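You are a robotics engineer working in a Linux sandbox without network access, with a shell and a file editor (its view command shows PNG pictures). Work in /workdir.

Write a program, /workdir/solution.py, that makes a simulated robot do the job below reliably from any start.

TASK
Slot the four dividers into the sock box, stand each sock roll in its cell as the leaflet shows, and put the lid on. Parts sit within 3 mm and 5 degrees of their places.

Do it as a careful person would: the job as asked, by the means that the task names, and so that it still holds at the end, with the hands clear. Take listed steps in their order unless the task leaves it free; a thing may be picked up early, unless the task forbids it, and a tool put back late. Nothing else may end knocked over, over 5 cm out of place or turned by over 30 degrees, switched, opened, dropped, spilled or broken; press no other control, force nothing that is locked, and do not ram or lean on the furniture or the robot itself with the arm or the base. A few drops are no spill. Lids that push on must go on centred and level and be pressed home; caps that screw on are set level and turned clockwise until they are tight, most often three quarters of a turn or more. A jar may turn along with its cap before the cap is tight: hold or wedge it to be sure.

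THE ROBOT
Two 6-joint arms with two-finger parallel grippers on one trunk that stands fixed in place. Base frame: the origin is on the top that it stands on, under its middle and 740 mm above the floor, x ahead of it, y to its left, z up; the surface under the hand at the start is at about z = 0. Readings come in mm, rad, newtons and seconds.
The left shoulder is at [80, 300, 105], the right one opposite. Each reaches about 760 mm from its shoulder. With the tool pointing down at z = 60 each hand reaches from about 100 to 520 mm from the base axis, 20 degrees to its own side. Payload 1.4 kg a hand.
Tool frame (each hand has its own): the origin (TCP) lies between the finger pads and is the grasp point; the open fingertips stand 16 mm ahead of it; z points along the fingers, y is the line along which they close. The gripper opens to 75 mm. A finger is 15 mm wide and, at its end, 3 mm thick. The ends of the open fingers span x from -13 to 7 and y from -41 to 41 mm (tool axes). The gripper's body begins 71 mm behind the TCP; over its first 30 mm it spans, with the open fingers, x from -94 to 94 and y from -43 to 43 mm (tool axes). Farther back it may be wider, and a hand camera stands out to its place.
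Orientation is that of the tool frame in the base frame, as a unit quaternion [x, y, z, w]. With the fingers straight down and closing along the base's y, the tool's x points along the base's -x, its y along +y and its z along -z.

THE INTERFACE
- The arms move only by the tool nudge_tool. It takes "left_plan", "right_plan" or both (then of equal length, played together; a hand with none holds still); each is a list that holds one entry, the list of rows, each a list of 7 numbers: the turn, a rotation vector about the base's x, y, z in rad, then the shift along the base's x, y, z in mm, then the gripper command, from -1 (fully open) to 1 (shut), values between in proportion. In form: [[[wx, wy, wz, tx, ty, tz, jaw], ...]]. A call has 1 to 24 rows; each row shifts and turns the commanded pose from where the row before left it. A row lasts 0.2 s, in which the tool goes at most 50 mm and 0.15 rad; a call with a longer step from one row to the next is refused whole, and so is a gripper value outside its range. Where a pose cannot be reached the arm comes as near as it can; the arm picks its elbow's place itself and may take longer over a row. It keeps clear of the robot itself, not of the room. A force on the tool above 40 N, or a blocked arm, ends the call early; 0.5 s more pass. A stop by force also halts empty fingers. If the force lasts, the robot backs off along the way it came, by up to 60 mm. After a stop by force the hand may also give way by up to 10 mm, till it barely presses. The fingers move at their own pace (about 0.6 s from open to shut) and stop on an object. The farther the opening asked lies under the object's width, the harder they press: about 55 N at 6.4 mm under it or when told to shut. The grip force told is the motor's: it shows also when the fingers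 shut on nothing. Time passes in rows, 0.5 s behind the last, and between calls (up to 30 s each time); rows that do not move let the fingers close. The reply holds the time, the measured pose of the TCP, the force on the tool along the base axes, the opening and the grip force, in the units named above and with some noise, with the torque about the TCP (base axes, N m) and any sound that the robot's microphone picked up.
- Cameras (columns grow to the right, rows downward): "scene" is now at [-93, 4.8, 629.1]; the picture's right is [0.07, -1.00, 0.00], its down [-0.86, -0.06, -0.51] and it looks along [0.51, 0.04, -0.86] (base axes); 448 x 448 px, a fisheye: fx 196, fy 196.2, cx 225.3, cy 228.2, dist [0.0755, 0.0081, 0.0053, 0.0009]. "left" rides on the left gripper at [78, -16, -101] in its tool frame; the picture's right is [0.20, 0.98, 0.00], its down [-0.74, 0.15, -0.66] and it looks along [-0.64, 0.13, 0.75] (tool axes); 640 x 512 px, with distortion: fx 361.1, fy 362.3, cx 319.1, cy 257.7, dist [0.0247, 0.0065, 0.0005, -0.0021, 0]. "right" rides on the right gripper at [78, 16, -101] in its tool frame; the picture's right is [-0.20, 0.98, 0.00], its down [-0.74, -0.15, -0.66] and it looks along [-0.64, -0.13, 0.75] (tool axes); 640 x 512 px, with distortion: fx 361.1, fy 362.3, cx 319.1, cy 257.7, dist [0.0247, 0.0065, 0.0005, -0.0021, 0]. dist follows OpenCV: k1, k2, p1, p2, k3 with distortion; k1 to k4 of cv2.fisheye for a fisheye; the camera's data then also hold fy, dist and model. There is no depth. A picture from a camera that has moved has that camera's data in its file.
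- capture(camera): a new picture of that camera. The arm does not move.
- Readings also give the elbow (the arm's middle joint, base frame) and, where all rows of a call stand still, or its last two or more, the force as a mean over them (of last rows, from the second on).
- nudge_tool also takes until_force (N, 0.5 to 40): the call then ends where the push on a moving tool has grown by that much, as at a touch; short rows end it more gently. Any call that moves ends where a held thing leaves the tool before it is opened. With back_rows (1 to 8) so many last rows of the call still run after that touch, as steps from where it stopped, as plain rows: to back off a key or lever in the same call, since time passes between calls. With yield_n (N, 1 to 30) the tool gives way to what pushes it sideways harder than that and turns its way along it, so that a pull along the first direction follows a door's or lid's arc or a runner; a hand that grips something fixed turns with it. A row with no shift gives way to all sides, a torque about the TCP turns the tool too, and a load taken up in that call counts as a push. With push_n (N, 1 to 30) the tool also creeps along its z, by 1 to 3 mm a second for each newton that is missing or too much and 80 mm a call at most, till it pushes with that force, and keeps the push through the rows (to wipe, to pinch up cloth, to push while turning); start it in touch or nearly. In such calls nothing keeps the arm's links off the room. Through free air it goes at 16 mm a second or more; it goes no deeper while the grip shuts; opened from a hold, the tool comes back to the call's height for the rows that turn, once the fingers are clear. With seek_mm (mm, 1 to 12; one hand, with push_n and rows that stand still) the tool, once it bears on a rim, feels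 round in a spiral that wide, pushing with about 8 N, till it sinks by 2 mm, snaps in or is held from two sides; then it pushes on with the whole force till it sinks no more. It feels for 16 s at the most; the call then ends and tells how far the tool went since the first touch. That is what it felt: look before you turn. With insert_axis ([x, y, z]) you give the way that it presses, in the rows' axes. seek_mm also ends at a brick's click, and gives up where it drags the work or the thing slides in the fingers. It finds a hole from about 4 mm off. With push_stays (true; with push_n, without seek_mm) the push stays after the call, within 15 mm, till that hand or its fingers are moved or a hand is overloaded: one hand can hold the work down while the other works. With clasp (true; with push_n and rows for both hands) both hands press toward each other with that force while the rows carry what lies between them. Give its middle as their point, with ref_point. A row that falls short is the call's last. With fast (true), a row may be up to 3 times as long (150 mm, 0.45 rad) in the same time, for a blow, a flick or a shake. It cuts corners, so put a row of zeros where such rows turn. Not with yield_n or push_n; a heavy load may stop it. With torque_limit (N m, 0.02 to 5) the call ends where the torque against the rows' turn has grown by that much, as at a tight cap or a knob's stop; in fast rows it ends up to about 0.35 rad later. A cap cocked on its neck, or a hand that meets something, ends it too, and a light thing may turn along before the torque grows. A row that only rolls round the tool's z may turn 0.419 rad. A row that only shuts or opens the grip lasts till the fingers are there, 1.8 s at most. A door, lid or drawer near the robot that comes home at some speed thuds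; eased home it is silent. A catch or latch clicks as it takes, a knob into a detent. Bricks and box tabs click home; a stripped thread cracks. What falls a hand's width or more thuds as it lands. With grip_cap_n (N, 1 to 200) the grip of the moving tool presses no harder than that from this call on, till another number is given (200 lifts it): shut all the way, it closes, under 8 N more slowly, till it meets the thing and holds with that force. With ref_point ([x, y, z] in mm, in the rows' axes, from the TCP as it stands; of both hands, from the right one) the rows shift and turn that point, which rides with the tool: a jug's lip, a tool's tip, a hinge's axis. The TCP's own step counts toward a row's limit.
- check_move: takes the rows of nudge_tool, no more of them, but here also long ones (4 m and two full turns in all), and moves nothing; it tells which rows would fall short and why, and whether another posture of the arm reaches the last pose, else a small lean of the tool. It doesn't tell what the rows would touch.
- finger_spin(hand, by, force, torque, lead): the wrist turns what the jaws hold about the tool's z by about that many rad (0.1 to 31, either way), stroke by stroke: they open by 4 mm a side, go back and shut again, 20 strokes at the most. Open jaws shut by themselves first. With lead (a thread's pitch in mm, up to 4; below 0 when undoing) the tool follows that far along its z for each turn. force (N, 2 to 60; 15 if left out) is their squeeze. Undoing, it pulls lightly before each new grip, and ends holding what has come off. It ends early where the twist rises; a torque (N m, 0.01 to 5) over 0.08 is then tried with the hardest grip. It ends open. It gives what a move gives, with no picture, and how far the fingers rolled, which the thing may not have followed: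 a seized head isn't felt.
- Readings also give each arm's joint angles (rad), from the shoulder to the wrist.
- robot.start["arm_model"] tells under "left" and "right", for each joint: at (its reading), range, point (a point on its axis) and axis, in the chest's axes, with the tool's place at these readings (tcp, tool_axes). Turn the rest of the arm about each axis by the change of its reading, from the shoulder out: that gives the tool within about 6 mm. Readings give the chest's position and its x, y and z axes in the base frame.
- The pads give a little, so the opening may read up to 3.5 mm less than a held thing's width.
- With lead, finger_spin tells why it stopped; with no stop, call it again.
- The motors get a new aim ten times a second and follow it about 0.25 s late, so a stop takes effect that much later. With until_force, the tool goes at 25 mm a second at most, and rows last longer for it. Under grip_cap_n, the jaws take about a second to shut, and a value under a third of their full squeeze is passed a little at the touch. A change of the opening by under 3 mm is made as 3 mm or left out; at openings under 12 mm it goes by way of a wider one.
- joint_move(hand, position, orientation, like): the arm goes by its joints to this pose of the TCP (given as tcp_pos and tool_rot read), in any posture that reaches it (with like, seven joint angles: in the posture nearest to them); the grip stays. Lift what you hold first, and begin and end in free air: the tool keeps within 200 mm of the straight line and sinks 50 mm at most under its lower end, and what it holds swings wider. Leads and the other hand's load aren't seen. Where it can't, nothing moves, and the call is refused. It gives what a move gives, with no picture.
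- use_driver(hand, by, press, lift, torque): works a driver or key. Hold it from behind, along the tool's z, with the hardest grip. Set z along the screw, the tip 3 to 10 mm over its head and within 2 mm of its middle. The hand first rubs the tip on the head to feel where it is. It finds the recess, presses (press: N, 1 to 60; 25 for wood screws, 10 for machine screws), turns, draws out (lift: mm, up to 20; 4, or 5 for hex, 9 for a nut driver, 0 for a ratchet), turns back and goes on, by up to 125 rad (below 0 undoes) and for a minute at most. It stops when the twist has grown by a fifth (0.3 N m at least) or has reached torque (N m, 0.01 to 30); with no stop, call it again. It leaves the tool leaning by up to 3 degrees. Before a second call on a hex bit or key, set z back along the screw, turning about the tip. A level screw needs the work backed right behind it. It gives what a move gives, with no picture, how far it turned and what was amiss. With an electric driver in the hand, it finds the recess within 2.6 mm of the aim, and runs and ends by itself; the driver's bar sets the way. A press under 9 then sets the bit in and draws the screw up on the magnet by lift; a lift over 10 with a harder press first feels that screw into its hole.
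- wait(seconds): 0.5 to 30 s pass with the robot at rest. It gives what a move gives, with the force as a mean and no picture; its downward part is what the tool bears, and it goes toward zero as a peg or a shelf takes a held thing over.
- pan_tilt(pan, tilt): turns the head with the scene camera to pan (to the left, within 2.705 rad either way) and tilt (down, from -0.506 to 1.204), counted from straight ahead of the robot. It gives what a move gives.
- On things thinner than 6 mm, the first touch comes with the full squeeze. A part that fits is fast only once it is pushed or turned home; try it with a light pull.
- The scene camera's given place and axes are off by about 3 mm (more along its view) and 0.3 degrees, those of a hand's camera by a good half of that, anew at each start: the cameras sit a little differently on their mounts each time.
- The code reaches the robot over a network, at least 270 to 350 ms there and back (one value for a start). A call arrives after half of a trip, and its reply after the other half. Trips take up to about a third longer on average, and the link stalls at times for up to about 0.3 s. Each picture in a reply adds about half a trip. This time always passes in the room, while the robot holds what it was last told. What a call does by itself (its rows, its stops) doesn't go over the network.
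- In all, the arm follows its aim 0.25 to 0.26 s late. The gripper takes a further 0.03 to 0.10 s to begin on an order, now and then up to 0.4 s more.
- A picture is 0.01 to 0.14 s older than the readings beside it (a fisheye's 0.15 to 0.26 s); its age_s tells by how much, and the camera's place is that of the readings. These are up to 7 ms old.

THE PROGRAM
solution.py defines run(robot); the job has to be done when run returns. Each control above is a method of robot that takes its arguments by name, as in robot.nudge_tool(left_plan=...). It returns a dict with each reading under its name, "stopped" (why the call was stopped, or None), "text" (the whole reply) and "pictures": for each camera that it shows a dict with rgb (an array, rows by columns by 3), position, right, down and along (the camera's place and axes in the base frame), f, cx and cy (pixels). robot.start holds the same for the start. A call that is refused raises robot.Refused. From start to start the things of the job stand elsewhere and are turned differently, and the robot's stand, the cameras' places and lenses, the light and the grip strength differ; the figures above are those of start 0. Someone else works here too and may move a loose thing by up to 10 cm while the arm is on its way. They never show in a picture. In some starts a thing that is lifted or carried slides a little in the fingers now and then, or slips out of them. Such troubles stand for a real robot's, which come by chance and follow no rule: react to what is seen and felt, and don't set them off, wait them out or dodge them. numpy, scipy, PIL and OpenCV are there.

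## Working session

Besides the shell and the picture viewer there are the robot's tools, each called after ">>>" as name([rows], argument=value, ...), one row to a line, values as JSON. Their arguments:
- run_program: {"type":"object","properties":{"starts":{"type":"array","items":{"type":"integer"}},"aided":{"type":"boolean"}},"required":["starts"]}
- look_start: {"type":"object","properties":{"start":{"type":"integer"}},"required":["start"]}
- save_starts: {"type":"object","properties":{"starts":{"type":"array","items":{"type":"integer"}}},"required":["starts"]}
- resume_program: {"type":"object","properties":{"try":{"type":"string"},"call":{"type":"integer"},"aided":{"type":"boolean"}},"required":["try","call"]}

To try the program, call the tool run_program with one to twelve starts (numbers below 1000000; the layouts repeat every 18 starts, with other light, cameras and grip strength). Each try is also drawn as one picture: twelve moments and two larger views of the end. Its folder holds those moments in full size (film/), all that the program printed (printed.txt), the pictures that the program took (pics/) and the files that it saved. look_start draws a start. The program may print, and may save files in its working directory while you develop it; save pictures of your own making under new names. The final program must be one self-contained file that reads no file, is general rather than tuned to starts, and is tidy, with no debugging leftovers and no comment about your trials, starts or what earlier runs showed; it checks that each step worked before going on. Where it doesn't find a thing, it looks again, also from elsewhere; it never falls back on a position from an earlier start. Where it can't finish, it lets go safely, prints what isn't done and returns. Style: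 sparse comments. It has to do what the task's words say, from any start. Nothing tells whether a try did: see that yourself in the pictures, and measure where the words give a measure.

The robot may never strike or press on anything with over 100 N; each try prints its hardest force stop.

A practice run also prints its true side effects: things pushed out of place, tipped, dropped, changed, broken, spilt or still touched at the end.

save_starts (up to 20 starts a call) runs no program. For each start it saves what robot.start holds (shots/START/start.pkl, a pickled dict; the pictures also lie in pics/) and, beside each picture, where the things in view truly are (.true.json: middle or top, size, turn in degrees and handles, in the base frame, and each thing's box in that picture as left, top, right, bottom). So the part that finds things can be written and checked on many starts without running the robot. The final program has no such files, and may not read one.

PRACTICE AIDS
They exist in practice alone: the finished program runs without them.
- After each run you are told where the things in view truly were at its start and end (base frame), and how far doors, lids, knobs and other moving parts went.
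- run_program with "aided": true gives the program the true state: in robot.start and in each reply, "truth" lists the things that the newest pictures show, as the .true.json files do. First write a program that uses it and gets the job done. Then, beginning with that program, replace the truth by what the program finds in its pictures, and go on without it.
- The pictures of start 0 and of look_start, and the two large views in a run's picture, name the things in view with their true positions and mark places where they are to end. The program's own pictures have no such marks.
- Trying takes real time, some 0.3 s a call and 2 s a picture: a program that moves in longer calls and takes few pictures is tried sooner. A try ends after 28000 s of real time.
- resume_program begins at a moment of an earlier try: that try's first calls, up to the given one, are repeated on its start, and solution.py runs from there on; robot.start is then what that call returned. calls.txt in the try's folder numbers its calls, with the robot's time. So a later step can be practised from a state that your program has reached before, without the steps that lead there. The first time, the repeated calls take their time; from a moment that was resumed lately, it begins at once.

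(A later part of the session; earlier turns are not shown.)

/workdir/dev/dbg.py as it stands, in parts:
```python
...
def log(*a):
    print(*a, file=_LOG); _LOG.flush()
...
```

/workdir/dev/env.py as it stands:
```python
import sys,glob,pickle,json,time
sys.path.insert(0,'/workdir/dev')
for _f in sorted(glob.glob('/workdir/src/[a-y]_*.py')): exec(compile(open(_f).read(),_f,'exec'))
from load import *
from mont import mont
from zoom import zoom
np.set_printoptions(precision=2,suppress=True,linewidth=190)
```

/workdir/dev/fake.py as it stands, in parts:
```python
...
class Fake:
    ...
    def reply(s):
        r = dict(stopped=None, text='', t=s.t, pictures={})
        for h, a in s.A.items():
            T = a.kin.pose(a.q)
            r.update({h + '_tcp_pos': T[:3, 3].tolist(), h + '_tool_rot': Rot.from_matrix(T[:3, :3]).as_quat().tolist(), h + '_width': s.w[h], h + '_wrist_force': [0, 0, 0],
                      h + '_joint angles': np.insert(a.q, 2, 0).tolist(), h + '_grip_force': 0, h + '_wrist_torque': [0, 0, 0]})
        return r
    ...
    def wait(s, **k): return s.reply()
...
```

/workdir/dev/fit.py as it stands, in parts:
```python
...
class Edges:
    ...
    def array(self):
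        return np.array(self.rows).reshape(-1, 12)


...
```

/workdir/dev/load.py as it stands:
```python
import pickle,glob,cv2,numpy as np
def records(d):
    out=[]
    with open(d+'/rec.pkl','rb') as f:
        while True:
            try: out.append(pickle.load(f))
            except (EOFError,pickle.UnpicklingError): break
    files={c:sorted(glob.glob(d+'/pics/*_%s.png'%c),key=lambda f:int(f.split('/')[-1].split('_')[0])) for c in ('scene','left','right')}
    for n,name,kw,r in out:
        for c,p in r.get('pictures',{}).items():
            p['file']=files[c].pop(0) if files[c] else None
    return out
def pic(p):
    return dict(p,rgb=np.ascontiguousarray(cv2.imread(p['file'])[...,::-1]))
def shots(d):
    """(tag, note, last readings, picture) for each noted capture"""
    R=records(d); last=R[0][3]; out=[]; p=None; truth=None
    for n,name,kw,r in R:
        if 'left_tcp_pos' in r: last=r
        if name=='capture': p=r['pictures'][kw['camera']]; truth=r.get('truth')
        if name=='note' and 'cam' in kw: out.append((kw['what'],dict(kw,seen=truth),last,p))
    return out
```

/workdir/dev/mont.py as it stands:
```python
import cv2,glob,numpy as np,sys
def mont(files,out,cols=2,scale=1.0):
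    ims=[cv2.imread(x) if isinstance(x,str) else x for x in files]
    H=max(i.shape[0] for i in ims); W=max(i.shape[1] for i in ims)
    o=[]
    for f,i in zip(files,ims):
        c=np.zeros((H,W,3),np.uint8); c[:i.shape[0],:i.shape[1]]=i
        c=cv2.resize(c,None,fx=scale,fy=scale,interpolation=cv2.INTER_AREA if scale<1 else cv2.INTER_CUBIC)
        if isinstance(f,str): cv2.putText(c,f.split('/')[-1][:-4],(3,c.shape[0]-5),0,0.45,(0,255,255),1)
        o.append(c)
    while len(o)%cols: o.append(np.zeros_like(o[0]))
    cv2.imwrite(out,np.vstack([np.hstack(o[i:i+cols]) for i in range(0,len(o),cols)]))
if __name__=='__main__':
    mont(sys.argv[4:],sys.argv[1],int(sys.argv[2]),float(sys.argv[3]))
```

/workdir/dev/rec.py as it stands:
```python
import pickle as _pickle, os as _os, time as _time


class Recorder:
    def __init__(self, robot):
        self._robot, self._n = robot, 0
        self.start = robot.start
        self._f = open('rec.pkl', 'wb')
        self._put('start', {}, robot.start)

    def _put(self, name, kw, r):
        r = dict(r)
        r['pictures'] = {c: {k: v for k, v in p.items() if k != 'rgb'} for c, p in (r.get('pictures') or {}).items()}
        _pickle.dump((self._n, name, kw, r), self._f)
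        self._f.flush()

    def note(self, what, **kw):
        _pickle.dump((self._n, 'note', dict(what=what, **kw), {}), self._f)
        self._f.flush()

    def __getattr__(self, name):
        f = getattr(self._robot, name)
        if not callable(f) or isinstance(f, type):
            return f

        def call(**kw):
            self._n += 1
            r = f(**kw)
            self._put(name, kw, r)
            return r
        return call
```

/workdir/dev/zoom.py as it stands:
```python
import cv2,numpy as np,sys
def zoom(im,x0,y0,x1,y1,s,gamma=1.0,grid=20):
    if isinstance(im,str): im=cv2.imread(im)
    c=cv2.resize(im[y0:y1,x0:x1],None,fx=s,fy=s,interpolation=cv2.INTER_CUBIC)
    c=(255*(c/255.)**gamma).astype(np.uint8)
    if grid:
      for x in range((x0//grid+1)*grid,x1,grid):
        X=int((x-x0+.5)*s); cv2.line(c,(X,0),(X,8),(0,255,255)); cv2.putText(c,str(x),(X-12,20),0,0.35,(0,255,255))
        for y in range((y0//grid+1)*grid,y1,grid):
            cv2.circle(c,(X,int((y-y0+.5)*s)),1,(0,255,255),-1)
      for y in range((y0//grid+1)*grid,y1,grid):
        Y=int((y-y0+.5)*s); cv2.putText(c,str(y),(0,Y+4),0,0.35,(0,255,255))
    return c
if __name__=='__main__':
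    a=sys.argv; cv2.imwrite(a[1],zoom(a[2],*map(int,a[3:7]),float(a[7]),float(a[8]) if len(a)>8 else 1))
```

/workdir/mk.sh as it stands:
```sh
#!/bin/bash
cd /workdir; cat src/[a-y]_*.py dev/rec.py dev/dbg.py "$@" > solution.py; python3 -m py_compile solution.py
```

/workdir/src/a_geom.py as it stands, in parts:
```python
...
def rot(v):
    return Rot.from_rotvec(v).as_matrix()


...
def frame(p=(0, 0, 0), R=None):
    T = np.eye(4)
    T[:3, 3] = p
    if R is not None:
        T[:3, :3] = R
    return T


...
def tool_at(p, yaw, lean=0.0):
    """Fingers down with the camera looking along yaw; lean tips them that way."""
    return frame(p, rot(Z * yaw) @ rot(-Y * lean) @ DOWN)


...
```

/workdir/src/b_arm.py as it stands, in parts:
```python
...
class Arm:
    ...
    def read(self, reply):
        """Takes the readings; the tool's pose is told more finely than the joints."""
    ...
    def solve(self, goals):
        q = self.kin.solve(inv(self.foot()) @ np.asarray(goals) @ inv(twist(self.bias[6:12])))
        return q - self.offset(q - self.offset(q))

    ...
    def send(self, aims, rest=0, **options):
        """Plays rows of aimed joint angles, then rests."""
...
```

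```bash
cd /workdir && cat > dev/t31.py <<'E'
exec(open('/workdir/dev/env.py').read())
class R0: pass
def data(d):
    R=records(d); rb=R0(); rb.start=dict(R[0][3]); rb.start['pictures']={c:pic(p) for c,p in rb.start['pictures'].items()}
    a=Arm(rb,'left',np.array([0,0,105.])); cmd=a.told.copy(); out=[]; q0=a.q.copy(); aim0=a.q.copy()
    for n,name,kw,r in R[1:]:
        if name=='nudge_tool' and 'left_plan' in kw:
            if r['stopped']: break
            P=[]
            for row in np.array(kw['left_plan'][0]): cmd=frame(cmd[:3,3]+row[3:6],rot(row[:3])@cmd[:3,:3]); P.append(cmd)
            A=np.r_[[aim0],a.kin.solve(P)]; a.read(r)
            dA=np.diff(A,axis=0); way=np.zeros(6); last=np.zeros(6)
            for s in dA: way=np.where(np.abs(s)>1e-4,np.sign(s),way); last=np.where(np.abs(s)>1e-4,s,last)
            rest=int((np.abs(dA[::-1]).max(1)>1e-5).argmax())
            out.append((n,A[-1],a.q.copy(),a.q-q0,way,last,rest,a.width,a.force)); q0=a.q.copy(); aim0=A[-1]
    return a,out
if __name__=='__main__':
  for d in sys.argv[1:]:
    a,o=data(d); print(d)
    for n,A,q,dq,way,last,rest,w,F in o:
        print('%3d'%n,'rest',rest,'w %2.0f'%w,' | '.join('%6.1f %s%6.1f'%(1000*dq[j],'-0+'[int(way[j])+1],1000*(q-A)[j]) for j in range(6)),' q',q[1:4].round(2))
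E
python3 dev/t31.py runs/017_start25 runs/017_start27
```

```text
runs/017_start25
  1 rest 2 w 75 -2187.8 -   0.6 | -663.3 -  -0.1 |  443.8 +  -2.4 |   51.1 +  -3.6 |   11.8 +  -2.9 |  -14.2 -   7.7  q [-0.23  1.75  1.45]
  2 rest 2 w 75   -0.4 +  -3.8 |  420.2 +  -3.5 | -440.2 -   4.8 | -500.1 -   6.1 |   -2.9 -   6.2 |    3.8 + -12.4  q [0.19 1.31 0.95]
  7 rest 0 w 75 2178.5 +  -0.5 | -621.7 -   1.2 |  504.0 +  -2.1 |  438.5 + -11.0 |  -34.4 -  -4.2 |  -73.7 -   2.9  q [-0.43  1.81  1.39]
  8 rest 2 w 75   88.1 +  -3.1 |  -30.6 -  -3.3 |   24.8 +   1.4 |   19.4 + -10.7 |   -2.1 -  -5.2 |   -3.5 -   3.1  q [-0.46  1.84  1.41]
 10 rest 2 w 75  422.5 +   1.3 |  270.1 +  -2.8 |  -66.9 -   5.7 |   46.7 + -10.2 |  439.8 +  -7.4 | 1318.8 +  -8.2  q [-0.19  1.77  1.45]
 12 rest 2 w 75 -503.1 -  -2.6 |  116.8 +  -3.4 |  -89.7 -   2.6 |   18.7 +  -7.3 | -573.7 -   6.0 | -2398.5 -   4.4  q [-0.08  1.68  1.47]
 14 rest 2 w 75  584.8 +   1.3 |  679.8 + -10.8 | -849.9 -  17.9 | -278.7 -   3.9 |  466.8 + -10.7 | 1627.9 +  -4.6  q [0.6  0.83 1.19]
 16 rest 2 w 75 -1065.3 -  -4.5 | -965.7 -   1.7 | 1068.6 +   4.8 |  261.0 + -12.1 |   19.2 +   4.1 |  558.9 + -12.8  q [-0.36  1.9   1.45]
 18 rest 2 w 75 -132.5 -   3.4 |  372.3 +  -0.5 | -340.0 -   3.2 |  -30.8 -  -3.3 | -101.8 -   8.0 | -131.2 -   6.7  q [0.01 1.56 1.42]
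 20 rest 2 w 75  239.4 +   2.0 |  127.9 +   8.3 | -108.3 - -12.6 |    4.6 +  -3.6 |   99.6 + -10.9 |  241.2 +  -5.9  q [0.14 1.45 1.43]
 22 rest 2 w 75 -348.6 -   5.6 |   98.1 +  -2.5 |  202.2 +  -1.2 | -163.0 -   7.1 | -312.9 -  10.0 | -322.8 -  16.7  q [0.23 1.66 1.26]
 24 rest 0 w 15   -0.5 0   5.0 |    0.1 0  -2.4 |    3.2 0   1.9 |   -3.0 0   4.1 |   -7.9 0   2.1 |   -5.7 0  11.0  q [0.23 1.66 1.26]
 25 rest 2 w 15  -46.4 -   0.5 |   65.6 +  -1.7 |   13.0 +  -4.2 |  -80.8 -   7.3 |    4.1 +  -6.5 |  -47.5 -   7.7  q [0.3  1.67 1.18]
 26 rest 2 w 15    2.3 +  -0.8 |   28.5 +   2.9 |   88.6 +  -5.7 | -113.8 -   7.5 |   -1.0 0  -7.5 |    6.3 +  -9.8  q [0.33 1.76 1.07]
 27 rest 1 w 15   -4.0 -   0.6 |   -2.5 -   4.6 |    4.0 0  -1.7 |   -4.0 0   3.6 |    0.1 0  -7.4 |    5.0 0  -4.7  q [0.33 1.76 1.06]
 28 rest 1 w 15    3.0 +  -1.1 |   -5.3 -   2.9 |    3.9 0   2.1 |   -3.0 0   0.6 |   -0.0 0  -7.4 |  -12.3 -   7.5  q [0.32 1.77 1.06]
 29 rest 1 w 15   -2.3 -   0.2 |    1.3 -   5.6 |  -10.0 -  -5.5 |    1.3 0   1.9 |    0.7 0  -6.7 |   -3.7 0   3.8  q [0.32 1.76 1.06]
 30 rest 1 w 15    2.8 +  -0.3 |    0.3 -   6.5 |    1.0 + -11.4 |    0.4 0   2.3 |    0.3 0  -6.4 |   12.3 +  -8.6  q [0.32 1.76 1.06]
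 31 rest 1 w 15   -4.4 -  -1.0 |   -0.9 -   6.6 |    6.1 +  -8.3 |   -1.0 0   1.3 |   -0.1 0  -6.5 |   -0.9 0  -9.6  q [0.32 1.77 1.06]
 32 rest 0 w  3    2.3 0   1.3 |   -5.5 0   1.1 |    6.8 0  -1.6 |   -4.8 0  -3.5 |    0.7 0  -5.7 |    1.4 0  -8.1  q [0.32 1.77 1.05]
 33 rest 0 w  3    0.2 0   1.6 |  -13.7 -   6.0 |  -42.6 -  -1.2 |   52.7 +  -9.1 |    0.1 0  -5.7 |    1.7 0  -6.4  q [0.3  1.73 1.11]
 34 rest 2 w  3    4.5 +   0.6 |  -17.9 +   0.0 | -272.7 -   4.8 |  295.9 +  -7.6 |   -0.0 0  -5.7 |    7.2 +  -6.0  q [0.28 1.46 1.4 ]
 35 rest 2 w  3 1218.7 +   3.6 |  -16.3 -   9.9 |   10.7 + -12.9 |   14.0 +  -2.2 |  -18.9 -  -0.7 | 1212.9 +   0.0  q [0.27 1.47 1.42]
 37 rest 2 w  3 -301.0 -   0.5 | -154.0 -   4.6 |  202.1 +  -5.6 |  -40.8 -   8.0 |    6.4 +  -1.7 | -569.1 -  12.3  q [0.11 1.67 1.38]
 39 rest 2 w  3   -0.0 +  -3.3 |   -2.5 0   2.1 |   46.1 +   1.3 |  -45.2 -   1.8 |   -5.3 -   5.9 |   -7.3 0   5.0  q [0.11 1.72 1.33]
 40 rest 1 w  3    3.1 +  -0.6 |   -0.3 0   1.8 |   -1.1 -   3.2 |   -0.4 0   1.4 |    1.0 0   6.9 |   13.5 +  -5.3  q [0.11 1.71 1.33]
 41 rest 1 w  3   -0.3 0  -0.8 |    0.6 +  -1.8 |   -0.6 -   5.2 |   -0.5 0   0.9 |   -0.1 0   6.8 |    0.8 0  -4.6  q [0.11 1.71 1.33]
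 42 rest 1 w  3   -0.4 0  -1.3 |    0.2 0  -1.6 |   -0.5 -   6.4 |   -0.1 0   0.8 |   -0.3 0   6.5 |   -0.2 0  -4.8  q [0.11 1.71 1.33]
 43 rest 1 w  3   -0.4 0  -1.7 |   -0.5 0  -2.1 |   -3.8 -   4.2 |    0.3 0   1.1 |   -0.7 0   5.8 |   -0.3 0  -5.1  q [0.11 1.71 1.33]
 44 rest 0 w  3   -1.6 0  -3.2 |    4.8 +  -3.0 |   76.4 +  -1.2 |  -70.9 -   9.3 |    0.2 0   6.0 |  -12.7 -   5.2  q [0.12 1.79 1.26]
 45 rest 0 w  3    3.6 +   2.2 |   28.1 +  -2.8 |  -37.2 -   2.4 |   -7.1 +  -1.8 |   -0.5 -   5.9 |  265.9 +  -9.8  q [0.14 1.75 1.25]
 46 rest 2 w  3   -4.8 -  -1.1 |    2.3 +  -2.9 |   30.6 +  -1.2 |  -22.5 -   3.7 |   -0.7 0   5.2 |    4.2 +  -5.7  q [0.15 1.78 1.23]
 48 rest 1 w  3    0.7 +  -1.4 |    7.2 +   0.8 |   -7.4 -   2.5 |   -0.5 0   3.1 |   -0.3 0   4.9 |    0.4 0  -5.3  q [0.15 1.77 1.23]
runs/017_start27
  1 rest 2 w 75 -2187.8 -  -0.7 | -666.4 -  -6.8 |  416.0 +  14.4 |   80.1 + -16.4 |   11.2 +  -5.1 |  -17.6 -   7.8  q [-0.24  1.77  1.43]
  2 rest 2 w 75    2.9 +  -1.7 |  428.1 +  -2.2 | -459.6 -   2.6 | -483.5 -   9.5 |  -11.8 -  -5.0 |   16.4 +   0.2  q [0.19 1.31 0.95]
  7 rest 0 w 75 2158.7 +  -3.3 | -603.0 -   2.7 |  491.3 +  -7.7 |  431.8 +  -5.0 |  -12.1 -   7.4 |  -78.0 -  12.3  q [-0.41  1.8   1.38]
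  8 rest 2 w 75   83.6 +  -9.7 |  -31.6 -  -3.6 |   26.6 +  -2.0 |   16.7 +  -6.9 |   -5.9 -   2.5 |   -9.7 -   6.3  q [-0.45  1.83  1.4 ]
 10 rest 2 w 75  360.1 +   0.7 |  218.1 +  -6.2 |  -93.1 -   6.9 |   50.1 + -13.4 |  304.5 +  -7.6 | 1241.5 + -13.1  q [-0.23  1.73  1.45]
 12 rest 2 w 75 -454.8 -  -2.7 |   86.9 +   1.0 |  -25.5 -  -4.4 |  -12.1 -   6.7 | -497.6 -   9.9 | -2340.7 -   9.8  q [-0.14  1.71  1.44]
 14 rest 2 w 75  786.4 +  -4.2 |  827.4 +   6.4 | -991.3 - -18.2 | -303.0 -  15.9 |  613.5 + -18.2 | 1788.1 + -10.1  q [0.69 0.72 1.13]
 16 rest 1 w 75 -1747.2 -   6.3 | -1020.3 -   2.9 | 1082.0 +   0.2 |  332.0 + -13.4 | -359.0 -   9.2 | -104.9 -   9.4  q [-0.33  1.8   1.47]
 17 rest 0 w 75   -1.8 0   4.5 |    0.1 0   3.0 |   -0.2 0   0.0 |    0.6 0 -12.8 |   -0.3 0   8.9 |    0.7 0  10.1  q [-0.33  1.8   1.47]
 19 rest 2 w 75  119.4 +  -3.1 |  301.6 +  -0.4 | -252.2 -  -3.2 |  -38.0 -   5.0 |   10.7 +  -8.9 |  124.7 + -11.6  q [-0.03  1.55  1.43]
 21 rest 2 w 75  202.7 +  -2.9 |  111.8 +  -4.1 | -113.9 -   3.7 |   28.4 +  -6.4 |   23.3 +  -9.1 |  203.4 + -11.0  q [0.08 1.43 1.46]
 23 rest 2 w 75 -170.5 -  -4.2 |  141.4 +   1.5 |  185.7 + -12.7 | -206.6 -  19.7 | -129.3 -   7.5 | -168.5 -   6.9  q [0.22 1.62 1.25]
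 25 rest 0 w 15    3.3 0  -0.8 |    0.3 0   1.8 |   -2.2 0 -14.9 |   -0.3 0  19.4 |    0.0 0   7.6 |    0.3 0   7.2  q [0.22 1.61 1.25]
 26 rest 2 w 15  -45.6 -  -1.0 |   75.6 +   1.6 |   28.8 +  -6.6 | -104.6 -  11.8 |   -0.5 +   6.2 |  -42.7 -   8.0  q [0.3  1.64 1.15]
 27 rest 1 w 15    3.0 +  -2.8 |   -4.9 -   2.7 |    3.8 -  -2.5 |   -5.2 -   6.9 |   -1.1 0   5.0 |    0.2 0   8.2  q [0.29 1.65 1.14]
 28 rest 2 w 15    3.0 0   0.2 |   22.3 +  -4.2 |   95.1 +   1.7 | -119.8 -   1.8 |    0.9 0   5.9 |    9.2 +  -6.6  q [0.31 1.74 1.02]
 29 rest 1 w 15   -4.8 -   0.3 |   -0.1 -   5.0 |   -4.1 0  -2.5 |    0.2 0   2.0 |   -0.9 0   5.0 |   -1.1 0  -7.7  q [0.31 1.74 1.02]
 30 rest 1 w 15    4.2 +   0.5 |   -2.5 -   3.4 |    8.8 +   2.4 |   -0.2 0   1.9 |    0.4 0   5.4 |    0.7 0  -7.0  q [0.31 1.75 1.02]
 31 rest 1 w 15   -1.5 -   3.3 |    0.6 0   4.0 |  -12.4 -  -3.1 |   -0.5 0   1.3 |    0.0 0   5.4 |    1.2 0  -5.8  q [0.31 1.73 1.02]
 32 rest 1 w 15   -2.2 -   1.4 |   -1.1 0   2.9 |   11.0 +   2.1 |   -0.1 0   1.3 |   -0.6 0   4.8 |   -7.8 -  10.8  q [0.31 1.75 1.02]
 33 rest 1 w 15    2.5 +   0.4 |    0.7 0   3.7 |   -6.2 -  -0.3 |    1.9 0   3.2 |    0.9 0   5.7 |   -0.4 0  10.5  q [0.31 1.74 1.02]
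 34 rest 0 w  3    0.3 0   0.8 |   -0.6 0   3.0 |    1.4 0   1.0 |    3.0 0   6.2 |    4.1 0   9.8 |   -4.3 0   6.2  q [0.31 1.74 1.03]
 35 rest 0 w  3   -0.8 0  -0.0 |  -10.3 -   6.4 |  -39.2 -   5.6 |   51.7 +  -9.7 |   -0.7 0   9.1 |    1.2 0   7.4  q [0.3  1.7  1.08]
 36 rest 2 w  3    0.7 0   0.7 |  -15.4 +  -0.3 | -284.9 -  -2.0 |  300.3 +  -4.0 |   -3.0 0   6.1 |    0.5 0   7.9  q [0.29 1.42 1.38]
 37 rest 0 w  3  475.9 +   0.9 | -127.3 -   8.9 |  146.9 + -11.0 |  -28.5 -   8.6 |   -8.4 -   4.5 | -2517.5 -  26.6  q [0.16 1.56 1.35]
 38 rest 2 w  3   17.5 +  -1.5 |   -8.1 -   6.5 |   10.6 +  -6.9 |   -2.3 -   8.0 |   -2.0 -   2.8 | -118.6 -  13.6  q [0.15 1.57 1.35]
 40 rest 2 w  3  331.9 +  -4.1 | -118.7 -   7.6 |  155.2 +  -0.7 |  -32.4 -   0.7 |    1.8 + -13.8 |  588.6 + -12.5  q [0.03 1.73 1.31]
 42 rest 2 w  3    2.4 0  -1.7 |   -0.7 -   7.2 |   37.2 +  -4.1 |  -36.0 -   4.7 |    3.9 -  -9.6 |    1.8 + -11.4  q [0.03 1.77 1.28]
 43 rest 1 w  3   -7.4 -   0.1 |   -0.9 -   6.9 |    3.9 +  -1.9 |    0.0 0   4.8 |    1.7 0  -7.9 |    2.2 0  -9.2  q [0.03 1.77 1.28]
 44 rest 1 w  3    1.6 +  -2.3 |   -1.4 -   8.2 |   -0.8 +  -3.6 |    0.6 0   5.3 |   -0.1 0  -8.0 |    0.9 0  -8.2  q [0.03 1.77 1.28]
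 45 rest 0 w  3    0.0 +  -5.2 |   -3.1 +  -5.7 |   81.4 +   2.2 |  -76.0 -   8.6 |   -0.3 -  -7.7 |  -10.5 -   4.4  q [0.03 1.85 1.2 ]
 46 rest 0 w  3    2.1 -  -0.3 |   33.1 +  -1.3 |  -35.8 -  -1.0 |   -5.7 -   2.1 |    0.1 +  -7.4 | -252.8 -  16.8  q [0.06 1.82 1.2 ]
 47 rest 2 w  3   -3.3 -  -0.7 |    4.4 +   0.9 |   24.7 +  -4.1 |  -24.9 -   5.1 |    0.8 +  -7.2 |   -9.6 -   7.1  q [0.06 1.84 1.17]
 49 rest 2 w  3   -1.0 +  -3.2 |   39.7 +  -2.8 |  172.0 +  -3.4 | -210.5 -   8.5 |    0.1 +  -8.9 |    5.7 + -11.4  q [0.1  2.01 0.96]
 50 rest 0 w 15    2.5 0  -0.6 |    5.2 0   2.4 |   -1.3 0  -4.8 |    0.7 0   9.3 |    1.1 0  -7.8 |    2.2 0  -9.2  q [0.11 2.01 0.96]
 51 rest 2 w 15   -6.5 -  -4.7 |  -49.2 -   3.9 | -234.6 -  -2.3 |  279.0 +  -4.1 |   -1.1 0  -9.0 |   -6.6 -   6.2  q [0.06 1.78 1.24]
 52 rest 2 w 75 -120.1 -  -5.4 |    1.8 0   5.7 | -186.5 -  -7.5 |  214.2 +  -0.0 | -168.2 -   6.0 | -127.4 -   1.6  q [0.06 1.59 1.46]
 54 rest 0 w 75 -980.6 -   5.8 |  -81.2 -   4.9 |  310.8 +  -8.8 | -252.3 -  14.6 |  163.6 +  -6.5 | 2005.6 + -20.0  q [-0.02  1.9   1.2 ]
 55 rest 2 w 75  -82.1 -   6.4 |   -4.3 -   7.3 |   27.7 +  -7.1 |  -26.0 -  10.8 |   15.2 +  -6.0 |  183.3 +  -5.6  q [-0.02  1.93  1.18]
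 57 rest 0 w 15    1.0 0   7.4 |   -5.0 0   2.3 |    3.7 0  -3.3 |   -4.3 0   6.5 |    1.4 0  -4.6 |   -1.1 0  -6.8  q [-0.03  1.93  1.17]
 58 rest 2 w 15  -22.0 -   4.3 |   85.0 +  -4.6 |   24.5 +   4.3 | -105.5 -   4.9 |   -1.5 -   5.0 |  -17.0 -   9.8  q [0.06 1.96 1.07]
 59 rest 1 w 15   -2.6 +   1.3 |    1.7 -  -1.9 |   -0.1 -   5.5 |   -1.8 0   3.1 |   -0.8 0   4.3 |    0.1 0   9.9  q [0.06 1.96 1.07]
 60 rest 1 w 15    0.7 -   3.2 |   -2.1 -   5.5 |   -9.6 -  -3.3 |    0.5 0   3.6 |    0.5 0   4.7 |   -0.2 0   9.7  q [0.05 1.95 1.07]
 61 rest 1 w 15   -1.6 -   2.3 |    2.3 +  -1.2 |    5.4 +  -2.1 |    0.5 0   4.1 |   -0.6 0   4.1 |   -1.6 0   8.1  q [0.06 1.95 1.07]
 62 rest 2 w 15   -2.6 -   0.5 |   27.9 +  -5.6 |   90.6 +   0.1 | -116.4 -   8.6 |    3.3 +  -4.3 |    6.2 +  -8.9  q [0.09 2.04 0.95]
 63 rest 1 w 15    4.8 +   1.2 |    2.4 +  -5.2 |    0.6 -   5.1 |   -3.4 0   5.3 |   -0.2 0  -4.5 |    4.3 0  -4.6  q [0.09 2.04 0.95]
 64 rest 1 w 15   -2.8 -   1.7 |    1.6 -  -2.8 |   -2.4 +   2.4 |    0.2 0   5.4 |   -0.3 0  -4.8 |   -2.6 -  16.7  q [0.09 2.04 0.95]
 65 rest 0 w  3    0.3 0   2.1 |   -0.3 0  -3.1 |    0.9 0   3.3 |   -1.3 0   4.1 |   -0.3 0  -5.1 |   -4.3 0  12.4  q [0.09 2.04 0.95]
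 66 rest 0 w  3    0.2 0   2.3 |  -20.4 -   2.1 |  -35.6 -  10.3 |   44.9 + -20.5 |    0.6 0  -4.6 |   -3.5 0   9.0  q [0.07 2.01 0.99]
 67 rest 2 w  3    9.1 +   6.6 |  -30.3 +   1.2 | -292.0 -  -0.4 |  323.2 +  -5.2 |    1.4 0  -3.2 |    9.4 +  -3.4  q [0.04 1.71 1.31]
```

```bash
cd /workdir && cat > dev/x3.py <<'E'


def run(robot):
    robot = Recorder(robot)
    a = Arm(robot, 'left', np.array([0, 0, 105.]))
    def watch(tag, n=6):
        out = [(a.reply['t'], a.q - a.aim)]
        for _ in range(n):
            a.read(robot.wait(seconds=0.5)); out.append((a.reply['t'], a.q - a.aim))
        log(tag)
        for t, e in out: log('   %.2f' % (t - out[0][0]), 1000 * e)
    def go(T, n, smooth=False, rest=0):
        q = a.kin.solve([T])[0]; s = (np.arange(n) + 1) / n
        if smooth: s = s * s * (3 - 2 * s)
        a.send([a.aim + (q - a.aim) * k for k in s], rest)
    watch('start', 2)
    go(tool_at([360, 300, 160], 0), 6); watch('first')
    go(tool_at([360, 300, 160], 1.5), 12); watch('roll')
    go(tool_at([360, 300, 120], 1.5), 1); watch('down 40 in 1')
    go(tool_at([360, 300, 160], 1.5), 8, True); watch('up 40 in 8 smooth')
    go(tool_at([360, 300, 120], 1.5), 8, True); watch('down 40 in 8 smooth')
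    for k in range(5): go(tool_at([360, 300, 118 - 2 * k], 1.5), 1); watch('down 2', 3)
    for k in range(4): go(tool_at([361 + k, 300, 110], 1.5), 1); watch('x + 1', 3)
    for k in range(7): go(tool_at([363 - k, 300, 110], 1.5), 1); watch('x - 1', 3)
    go(tool_at([357, 340, 110], 1.5), 1); watch('y 40 in 1')
    go(tool_at([357, 300, 110], 1.5), 8, True); watch('y -40 in 8 smooth')
    go(tool_at([397, 300, 110], 1.5), 1); watch('x 40 in 1')
    go(tool_at([357, 300, 110], 1.5), 8, True); watch('x -40 in 8 smooth', 12)
    a.opening = 0; a.send([], 3); watch('shut')
    a.opening = 75; a.send([], 3); watch('open')
E
./mk.sh dev/x3.py
```

```text
(no output)
```

>>> run_program(starts=[25], aided=true)

```text
start 25: the program ran to its end; ended at 209 s after 149 calls; force stops 0; side effects: none; picture: runs/018_start25/film.png
truly, at the start (base frame, mm): long divider middle [262.0, 590.0, 32.0], turned -90.0 degrees; short divider middle [194.0, 590.0, 32.0], turned -90.0 degrees; long divider middle [309.0, 568.0, 32.0], turned -90.0 degrees; short divider middle [228.0, 590.0, 32.0], turned -90.0 degrees; black sock roll middle [413.0, 71.0, 32.0], turned 122.0 degrees; grey sock roll middle [378.0, -121.0, 32.0], turned -1.0 degrees; white sock roll middle [265.0, 67.0, 32.0], turned 8.0 degrees; blue sock roll middle [106.0, -84.0, 32.0], turned -15.0 degrees; green sock roll middle [272.0, -56.0, 32.0], turned 121.0 degrees; teal sock roll middle [119.0, 194.0, 32.0], turned -18.0 degrees; red sock roll middle [479.0, -24.0, 32.0], turned -8.0 degrees; yellow sock roll middle [86.0, 106.0, 32.0], turned 29.0 degrees; pink sock roll middle [491.0, 173.0, 32.0], turned 84.0 degrees; sock box lid middle [522.0, 713.0, 18.0], turned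 158.0 degrees; sock box middle [325.0, 280.0, 40.0], turned -90.0 degrees; leaflet middle [674.0, 220.0, 133.0], turned -90.0 degrees
truly, at the end (base frame, mm): short divider middle [194.0, 590.0, 32.0], turned -90.0 degrees; long divider middle [309.0, 568.0, 32.0], turned -90.0 degrees; short divider middle [228.0, 590.0, 32.0], turned -90.0 degrees; black sock roll middle [413.0, 71.0, 32.0], turned 122.0 degrees; grey sock roll middle [378.0, -121.0, 32.0], turned -1.0 degrees; white sock roll middle [265.0, 67.0, 32.0], turned 8.0 degrees; blue sock roll middle [106.0, -84.0, 32.0], turned -15.0 degrees; green sock roll middle [272.0, -56.0, 32.0], turned 121.0 degrees; teal sock roll middle [119.0, 194.0, 32.0], turned -18.0 degrees; red sock roll middle [479.0, -24.0, 32.0], turned -8.0 degrees; yellow sock roll middle [86.0, 106.0, 32.0], turned 29.0 degrees; pink sock roll middle [491.0, 173.0, 32.0], turned 84.0 degrees; sock box lid middle [522.0, 713.0, 18.0], turned 158.0 degrees; sock box middle [325.0, 280.0, 40.0], turned -90.0 degrees; leaflet middle [674.0, 220.0, 133.0], turned -90.0 degrees
```

```bash
cd /workdir && cat $(ls -d runs/*_start25 | tail -1)/log.txt
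```

```text
start
   0.00 [0. 0. 0. 0. 0. 0.]
   1.20 [ 0.6  0.2 -0.2 -0.1 -0.2  0.4]
   2.60 [ 0.6  0.2 -0.2 -0.1 -0.2  0.4]
first
   0.00 [-1.   7.1 -2.3 -6.6 -8.5  3. ]
   1.40 [-1.   7.4 -2.5 -2.9 -7.9  2.7]
   2.80 [-1.2  7.3 -2.7 -2.7 -7.8  2.5]
   4.10 [-1.2  7.2 -2.9 -2.6 -7.8  2.5]
   5.50 [-1.4  6.4 -2.7 -3.1 -7.7  2.4]
   6.90 [-1.4  6.1 -2.4 -3.6 -7.7  2.4]
   8.20 [-1.4  6.  -2.6 -3.4 -7.7  2.4]
roll
   0.00 [ -0.3   4.   -3.8   8.5  -4.9 -28.6]
   1.40 [ 0.1  4.6 -3.8  7.9 -5.  -9.6]
   2.80 [ 0.   3.7 -2.7  7.1 -5.  -9.5]
   4.10 [ 0.   3.5 -2.5  7.2 -5.  -9.6]
   5.60 [ 0.   3.5 -2.5  7.2 -5.  -9.6]
   6.90 [-0.6  3.3 -2.2  7.4 -5.2 -9.9]
   8.30 [-0.6  3.3 -2.2  7.4 -5.2 -9.9]
down 40 in 1
   0.00 [ -2.2   4.2 -10.6  37.3  -4.6  -9.3]
   1.40 [-0.8  4.1 -9.4 14.5 -3.  -7.5]
   2.80 [-0.8  3.5 -8.6 14.1 -3.1 -7.5]
   4.10 [-1.5  3.  -7.7 13.4 -4.1 -6.2]
   5.50 [-1.5  2.8 -7.5 13.5 -4.1 -6.3]
   6.80 [-1.5  2.8 -7.5 13.5 -4.1 -6.3]
   8.20 [-1.5  2.8 -7.5 13.5 -4.1 -6.3]
up 40 in 8 smooth
   0.00 [ 1.6 -2.4  2.3 -6.4 -3.3 -2.8]
   1.40 [ 1.6 -2.   1.1 -5.  -3.2 -2.8]
   2.80 [ 1.6 -1.8  0.9 -5.2 -3.2 -2.8]
   4.20 [ 1.6 -1.7  0.5 -5.1 -3.3 -2.8]
   5.50 [ 1.1 -2.2  0.7 -4.7 -3.1 -3.1]
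   6.90 [ 1.1 -2.   0.5 -4.8 -3.1 -3.1]
   8.30 [ 1.1 -2.   0.5 -4.8 -3.1 -3.1]
down 40 in 8 smooth
   0.00 [ 0.8  4.9 -6.6 10.8 -3.9 -3.2]
   1.50 [ 1.2  4.2 -5.8  8.8 -3.4 -3. ]
   2.80 [ 1.2  4.4 -5.6  8.6 -3.4 -3. ]
   4.20 [ 1.2  4.2 -5.4  8.7 -3.3 -3. ]
   5.60 [ 1.2  4.2 -5.4  8.7 -3.3 -3. ]
   7.00 [ 1.2  4.2 -5.4  8.7 -3.3 -3. ]
   8.40 [ 1.1  3.8 -4.6  8.1 -3.3 -3.1]
down 2
   0.00 [-0.3  3.6 -2.1  8.2 -4.  -3.1]
   1.40 [ 1.4  4.  -2.   6.  -3.3 -2.9]
   2.70 [ 1.4  3.9 -1.8  6.1 -3.3 -2.9]
   4.10 [ 1.3  3.4 -1.2  5.6 -3.3 -2.9]
down 2
   0.00 [-0.7  2.9 -5.6  9.6 -4.2 -3.4]
   1.40 [ 0.8  2.5 -3.1  8.2 -3.2 -3.3]
   2.80 [ 0.8  2.6 -3.   8.  -3.2 -3.3]
   4.20 [ 0.7  2.  -2.1  7.6 -3.2 -3.3]
down 2
   0.00 [-0.6  2.7 -4.5  8.7 -3.4 -3.2]
   1.30 [-1.   2.8 -4.2  7.9 -4.2 -3.4]
   2.70 [-1.   2.8 -4.2  7.9 -4.2 -3.4]
   4.10 [-1.   2.7 -3.9  7.9 -4.1 -3.5]
down 2
   0.00 [-1.6  1.5  2.   6.3 -3.8 -3.2]
   1.40 [-1.5  1.5  2.4  4.1 -3.2 -3. ]
   2.80 [-1.5  1.5  2.4  4.1 -3.2 -3. ]
   4.20 [-1.5  1.3  2.6  4.2 -3.2 -3. ]
down 2
   0.00 [ 0.4 -0.2  0.2  7.8 -3.2 -2.6]
   1.50 [ 0.4 -0.2  0.6  6.8 -3.2 -2.6]
   2.80 [ 0.4 -0.3  0.8  7.  -3.2 -2.7]
   4.20 [ 0.4 -0.3  0.8  7.  -3.2 -2.7]
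x + 1
   0.00 [-2.7 -2.5  4.5  5.8 -3.3 -3.9]
   1.40 [-2.7 -2.5  4.1  5.8 -3.4 -3.9]
   2.80 [-2.7 -2.2  3.5  6.1 -3.4 -3.9]
   4.10 [-1.2 -2.2  3.4  6.1 -3.3 -3.8]
x + 1
   0.00 [-1.4 -2.3  1.9  6.4 -2.9 -3.3]
   1.40 [-0.9 -1.3  0.7  6.1 -2.7 -3. ]
   2.80 [-1.2 -2.1  1.   5.2 -2.8 -3.2]
   4.10 [-1.2 -2.1  1.   5.2 -2.8 -3.2]
x + 1
   0.00 [-2.1 -5.   5.7  3.7 -2.5 -3.9]
   1.40 [-1.9 -4.6  4.8  4.3 -2.4 -3.5]
   2.80 [-1.9 -4.6  4.8  4.3 -2.4 -3.5]
   4.10 [-1.9 -4.4  4.6  4.2 -2.4 -3.5]
x + 1
   0.00 [-1.1 -3.7  2.9  3.6 -3.8 -3.9]
   1.40 [-1.3 -3.5  2.6  3.5 -3.7 -4. ]
   2.70 [-1.3 -3.1  1.6  4.  -3.7 -4. ]
   4.10 [-0.4 -3.5  2.6  3.5 -3.8 -4.4]
x - 1
   0.00 [-1.7 -0.1  1.9  4.9 -2.1 -4.2]
   1.40 [-1.5 -0.6  2.9  4.3 -2.2 -4. ]
   2.80 [-1.6 -0.8  3.1  4.5 -2.2 -4.1]
   4.20 [-1.5 -1.3  3.5  4.1 -2.2 -4. ]
x - 1
   0.00 [-0.9  2.5 -0.1  5.1 -3.1 -2.6]
   1.30 [-0.7  2.5  0.3  5.  -3.2 -2.5]
   2.70 [-0.7  2.1  0.9  4.5 -3.2 -2.4]
   4.10 [-0.4  2.1  0.2  4.6 -3.4 -2.2]
x - 1
   0.00 [ 0.   6.  -3.9  5.  -3.4 -1.7]
   1.40 [ 0.   6.  -3.9  5.  -3.4 -1.7]
   2.80 [ 0.   5.8 -3.7  5.1 -3.4 -1.8]
   4.10 [ 0.   5.8 -3.7  5.1 -3.4 -1.8]
x - 1
   0.00 [-0.9  5.8 -1.8  5.2 -4.  -2.2]
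   1.40 [-0.9  5.9 -1.6  5.  -4.  -2.2]
   2.80 [-0.9  5.7 -1.4  5.1 -4.  -2.2]
   4.20 [-0.9  5.2 -1.   4.8 -3.9 -2.1]
x - 1
   0.00 [-1.5  3.9 -1.5  5.4 -2.5 -2.4]
   1.40 [-1.6  3.3 -0.7  5.1 -2.5 -2.4]
   2.70 [-1.6  2.8 -0.   4.5 -2.5 -2.5]
   4.10 [-1.6  2.8 -0.   4.5 -2.5 -2.5]
x - 1
   0.00 [ 0.3  3.  -3.2  5.9 -1.9 -1. ]
   1.30 [-1.   1.7  1.2  4.9 -2.1 -2. ]
   2.70 [-1.   1.7  1.2  4.9 -2.1 -2. ]
   4.10 [-1.1  1.5  1.4  5.  -2.1 -2. ]
x - 1
   0.00 [-1.7  1.1 -1.6  5.4 -2.9 -0.4]
   1.40 [-1.3  1.4 -1.9  5.8 -2.1 -0.2]
   2.80 [-1.4  0.7 -1.3  5.6 -2.  -0.1]
   4.10 [-1.3  0.8 -1.2  5.5 -2.  -0.1]
y 40 in 1
   0.00 [ 5.  -5.1  3.6  1.6 -0.2 27.8]
   1.40 [ 0.9 -3.1  1.2  1.7 -0.1  9.2]
   2.80 [ 0.5 -3.7  1.6  0.6 -0.3  8.9]
   4.30 [ 0.5 -3.9  1.4  0.8 -0.4  8.9]
   5.70 [ 0.5 -3.9  1.4  0.8 -0.4  8.9]
   7.00 [ 0.6 -3.7  1.2  0.6 -0.4  9. ]
   8.50 [ 0.6 -3.7  1.2  0.6 -0.4  9. ]
y -40 in 8 smooth
   0.00 [-1.9  5.  -4.9  6.  -2.  -6.8]
   1.40 [ 0.3  5.  -3.8  5.  -1.8 -3.8]
   2.80 [ 0.6  5.  -3.8  5.  -1.9 -3.7]
   4.20 [ 0.5  4.8 -3.6  5.1 -1.8 -3.7]
   5.60 [ 0.5  4.8 -3.6  5.1 -1.8 -3.7]
   6.90 [ 0.8  4.3 -3.1  4.8 -1.9 -3.5]
   8.30 [ 0.8  4.3 -3.1  4.8 -1.9 -3.5]
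x 40 in 1
   0.00 [  1.3  -5.3   2.8 -10.9  -2.7  -5.3]
   1.40 [ 1.8 -1.  -3.9 -0.2 -3.5 -2.1]
   2.80 [ 1.8 -1.  -4.3 -0.2 -3.5 -2.1]
   4.20 [ 2.4 -1.5 -4.  -0.7 -2.2 -1.8]
   5.60 [ 2.6 -1.5 -4.3 -0.6 -2.3 -1.6]
   7.00 [ 2.6 -1.3 -4.5 -0.7 -2.3 -1.5]
   8.40 [ 2.6 -1.3 -4.5 -0.7 -2.3 -1.5]
x -40 in 8 smooth
   0.00 [ 2.8  6.4 -4.2  6.5 -1.6  8.5]
   1.40 [ 2.2  6.  -3.6  5.3 -2.4  8. ]
   2.80 [ 2.2  5.7 -3.4  5.1 -2.4  8.1]
   4.10 [ 2.1  5.6 -3.2  5.2 -2.4  8. ]
   5.50 [ 1.9  5.6 -3.2  5.2 -2.3  7.9]
   6.90 [ 1.9  5.6 -3.2  5.2 -2.3  7.9]
   8.30 [ 1.9  5.4 -3.   5.4 -2.3  7.8]
   9.70 [ 1.9  5.4 -3.   5.4 -2.3  7.8]
   11.10 [ 1.9  5.4 -3.   5.4 -2.3  7.8]
   12.40 [ 1.9  5.4 -3.   5.4 -2.3  7.8]
   13.80 [ 1.9  5.4 -3.   5.4 -2.3  7.8]
   15.20 [ 1.8  5.  -2.4  4.9 -2.3  7.9]
   16.50 [ 1.6  5.  -2.4  4.9 -2.3  7.7]
shut
   0.00 [ 2.2  1.  -0.2  2.5 -2.1  3.5]
   1.40 [ 2.2  1.   0.1  2.5 -2.1  3.5]
   2.80 [ 2.2  1.   0.1  2.5 -2.1  3.5]
   4.10 [ 2.2  1.   0.1  2.5 -2.1  3.5]
   5.50 [ 2.2  1.   0.1  2.5 -2.1  3.5]
   6.80 [ 2.2  0.5  0.6  2.2 -2.1  3.6]
   8.20 [ 2.2  0.5  0.6  2.2 -2.1  3.6]
open
   0.00 [ 0.1  0.1  2.5  0.2 -2.9  3.1]
   1.40 [ 0.  -0.6  3.6 -0.5 -2.9  3. ]
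   2.80 [ 0.4 -0.3  3.3 -0.  -2.1  3.3]
   4.10 [ 0.4 -0.5  3.5  0.1 -2.1  3.3]
   5.60 [ 0.4 -0.5  3.5  0.1 -2.1  3.3]
   6.90 [ 0.1 -0.7  3.7 -0.  -2.   3.2]
   8.30 [-0.3 -1.2  4.2 -0.4 -2.8  2.8]
```

```bash
cd /workdir && cat > dev/x3.py <<'E'


def run(robot):
    robot = Recorder(robot)
    a = Arm(robot, 'left', np.array([0, 0, 105.]))
    def go(T, n, rest=1):
        q = a.kin.solve([T])[0]; s = (np.arange(n) + 1) / n
        a.send([a.aim + (q - a.aim) * k for k in s], rest)
        return 1000 * (a.q - a.aim)
    go(tool_at([360, 300, 160], 1.5), 12)
    out = []
    for rep, n in enumerate((1, 1, 6)):
        go(tool_at([360, 300, 150], 1.5), 4); go(tool_at([360, 300, 130], 1.5), 4)
        out.append([go(tool_at([360, 300, 128 - 2 * k], 1.5), n) for k in range(18)])
    for r in zip(*out): log(' | '.join(' '.join('%5.1f' % v for v in e) for e in r))
    log('zero rows')
    for k in range(5): a.send([], 10); log(1000 * (a.q - a.aim))
    log('tiny rows')
    for k in range(5): a.send([a.aim + 0.0003 * s for s in (1, -1, 1, -1, 1, -1, 0)], 1); log(1000 * (a.q - a.aim))
    for amp in (4, 8, 16):
        log('dither', amp)
        for k in range(6):
            go(tool_at([360 + 10 * (k % 2), 300 + 10 * (k % 3), 130 - 20 * (k % 2)], 1.5), 2, 0)
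            a.send([a.aim + amp / 1000 * s * np.array([.4, .5, .5, 1, 1, 1.5]) for s in (-1, -1, .7, .7, -.4, -.4, .2, 0)], 1); log(1000 * (a.q - a.aim))
E
./mk.sh dev/x3.py
```

```text
(no output)
```

>>> run_program(starts=[25], aided=true)

```text
start 25: the program ran to its end; ended at 201 s after 107 calls; force stops 0; side effects: none; picture: runs/019_start25/film.png
truly, at the start (base frame, mm): long divider middle [262.0, 590.0, 32.0], turned -90.0 degrees; short divider middle [194.0, 590.0, 32.0], turned -90.0 degrees; long divider middle [309.0, 568.0, 32.0], turned -90.0 degrees; short divider middle [228.0, 590.0, 32.0], turned -90.0 degrees; black sock roll middle [413.0, 71.0, 32.0], turned 122.0 degrees; grey sock roll middle [378.0, -121.0, 32.0], turned -1.0 degrees; white sock roll middle [265.0, 67.0, 32.0], turned 8.0 degrees; blue sock roll middle [106.0, -84.0, 32.0], turned -15.0 degrees; green sock roll middle [272.0, -56.0, 32.0], turned 121.0 degrees; teal sock roll middle [119.0, 194.0, 32.0], turned -18.0 degrees; red sock roll middle [479.0, -24.0, 32.0], turned -8.0 degrees; yellow sock roll middle [86.0, 106.0, 32.0], turned 29.0 degrees; pink sock roll middle [491.0, 173.0, 32.0], turned 84.0 degrees; sock box lid middle [522.0, 713.0, 18.0], turned 158.0 degrees; sock box middle [325.0, 280.0, 40.0], turned -90.0 degrees; leaflet middle [674.0, 220.0, 133.0], turned -90.0 degrees
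truly, at the end (base frame, mm): long divider middle [262.0, 590.0, 32.0], turned -90.0 degrees; short divider middle [194.0, 590.0, 32.0], turned -90.0 degrees; long divider middle [309.0, 568.0, 32.0], turned -90.0 degrees; short divider middle [228.0, 590.0, 32.0], turned -90.0 degrees; black sock roll middle [413.0, 71.0, 32.0], turned 122.0 degrees; grey sock roll middle [378.0, -121.0, 32.0], turned -1.0 degrees; white sock roll middle [265.0, 67.0, 32.0], turned 8.0 degrees; blue sock roll middle [106.0, -84.0, 32.0], turned -15.0 degrees; green sock roll middle [272.0, -56.0, 32.0], turned 121.0 degrees; teal sock roll middle [119.0, 194.0, 32.0], turned -18.0 degrees; red sock roll middle [479.0, -24.0, 32.0], turned -8.0 degrees; yellow sock roll middle [86.0, 106.0, 32.0], turned 29.0 degrees; pink sock roll middle [491.0, 173.0, 32.0], turned 84.0 degrees; sock box lid middle [522.0, 713.0, 18.0], turned 158.0 degrees; sock box middle [325.0, 280.0, 40.0], turned -90.0 degrees; leaflet middle [674.0, 220.0, 133.0], turned -90.0 degrees
```

```bash
cd /workdir && cat $(ls -d runs/*_start25 | tail -1)/log.txt
```

```text
  3.4   3.3  -5.6  11.9  -3.7  -3.5 |   2.6   5.1  -6.7  12.8  -3.5  -3.9 |   3.9   3.3  -8.2  12.7  -2.4  -3.2
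  3.5   3.8  -6.8  11.7  -3.9  -3.3 |   3.4   5.3  -7.4  11.1  -3.8  -3.4 |   3.3   3.5  -6.4  10.5  -2.5  -3.5
  3.6   2.7  -5.6  12.3  -3.8  -3.4 |   2.6   5.2  -8.5  11.1  -2.9  -3.9 |   4.1   3.3  -4.8  10.2  -2.4  -3.1
  3.6   3.7  -9.1  13.3  -3.1  -3.4 |   2.4   4.9  -7.0  11.2  -3.7  -3.9 |   2.5   3.5  -6.9  11.2  -2.2  -3.9
  1.3   3.0  -3.7  11.2  -2.9  -5.5 |   2.6   4.4  -2.8   7.8  -3.7  -4.0 |   4.3   2.3  -5.7  13.3  -1.5  -3.0
  2.2   2.5  -4.8  10.0  -3.1  -5.0 |   1.8   4.5  -5.6   8.6  -2.7  -4.4 |   0.9   3.0 -12.6  17.1  -2.5  -3.2
  2.3   1.8  -4.4  11.1  -2.8  -4.3 |   2.4   4.4  -5.3   8.7  -2.1  -4.0 |   3.4   2.8 -13.3  16.6  -1.8  -3.4
  1.9   2.6  -5.7  10.6  -3.4  -5.1 |   2.4   3.9  -5.6  10.7  -2.9  -4.0 |   0.7   3.4 -11.8  16.7  -2.2  -3.4
  1.7   2.3  -7.4  12.4  -3.0  -5.2 |   3.9   3.6  -2.3  10.0  -2.9  -3.1 |   1.1   2.4 -15.6  17.4  -2.0  -3.1
  2.1   1.5  -4.5  10.6  -3.1  -5.0 |   3.0   2.6  -3.4   8.1  -2.4  -3.6 |   0.3   1.7 -14.8  18.3  -1.6  -3.6
  2.4   1.3  -5.1   9.5  -2.7  -3.9 |   2.2   2.3  -2.1   7.6  -2.0  -4.2 |   2.4   1.1 -12.5  18.5  -2.2  -4.0
  2.0   0.3  -3.4   9.8  -4.0  -3.4 |   2.2   1.7   2.0   5.4  -2.8  -4.2 |   0.6   0.1 -11.5  17.7  -1.6  -3.5
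  2.2   0.2  -2.2   8.9  -2.9  -4.1 |   1.3   1.4  -1.2   6.4  -2.3  -4.6 |   1.7   1.1 -14.2  20.1  -1.9  -4.4
  2.9  -0.3  -3.2   7.9  -2.9  -4.6 |   0.5   0.7  -2.2   8.6  -2.3  -3.4 |   1.1  -0.2 -12.5  18.5  -1.8  -3.0
  2.3  -0.8  -2.7   8.8  -2.3  -4.1 |   1.1  -0.0  -3.0   8.2  -1.9  -3.0 |   1.4   0.0 -18.0  21.7  -1.2  -2.8
  2.5   0.2  -6.1   9.7  -2.8  -4.7 |   1.1  -0.3  -4.0   9.9  -1.8  -3.0 |   2.3  -1.0 -17.4  23.7  -1.5  -4.0
  2.6  -0.9  -6.9  11.7  -2.6  -4.0 |   1.0  -1.4  -4.3  11.1  -1.8  -3.1 |   3.4  -0.8 -18.3  23.4  -1.1  -3.4
  2.6  -0.7  -6.2  12.2  -2.3  -3.8 |   1.0  -1.5  -1.2   8.0  -1.8  -3.2 |   1.7  -1.9 -13.4  22.6  -2.0  -4.5
zero rows
[  1.7  -1.6 -13.1  22.2  -1.9  -4.5]
[  1.7  -1.6 -12.7  22.2  -1.9  -4.5]
[  1.4  -2.  -11.7  21.6  -2.2  -3.1]
[  1.4  -2.  -11.7  21.6  -2.2  -3.1]
[  1.3  -2.3 -10.9  20.9  -2.2  -3. ]
tiny rows
[  1.9  -1.4 -12.4  20.8  -0.7  -2.6]
[  1.9  -2.  -12.3  19.7  -0.9  -2.7]
[  4.1   1.  -14.   20.3  -0.8  -3. ]
[  4.1   0.4 -13.2  19.7  -1.8  -3.1]
[ 3.3 -0.9 -9.9 15.  -1.1 -1.3]
dither 4
[  0.   -1.1 -10.9   7.9  -2.6  -1. ]
[ 2.4 -6.  -6.4 13.8 -1.8  4.6]
[  7.2   0.3 -10.8   5.    0.2   4.7]
[  1.3   0.9 -14.3  14.4  -1.4  -2.8]
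[  3.    2.8 -17.6  10.9  -1.1   1.9]
[  3.4  -0.6 -12.   16.8  -0.5   1.8]
dither 8
[  0.9  -1.  -10.9  10.5  -1.6  -2.9]
[  1.   -2.5 -10.2  10.3  -0.8  -0.1]
[  3.5  -1.6 -12.5  14.    0.3   2.4]
[ 2.3 -1.4 -9.8 11.  -2.1 -1.3]
[  3.5   0.7 -12.7  10.2  -0.9   1.1]
[  2.8   0.7 -13.4  14.5  -0.6  -1.6]
dither 16
[  2.8  -2.6 -11.9  11.8  -0.2  -0. ]
[  0.3  -4.2 -10.   14.1  -0.1  -1.2]
[  2.    0.5 -14.3  13.4   2.5   0.3]
[ 1.5 -0.8 -9.1 13.3  0.5  0.1]
[ 0.5  0.1 -9.1 10.5  1.  -2.5]
[ 1.1 -2.7 -7.1 12.5  0.9  2.1]
```

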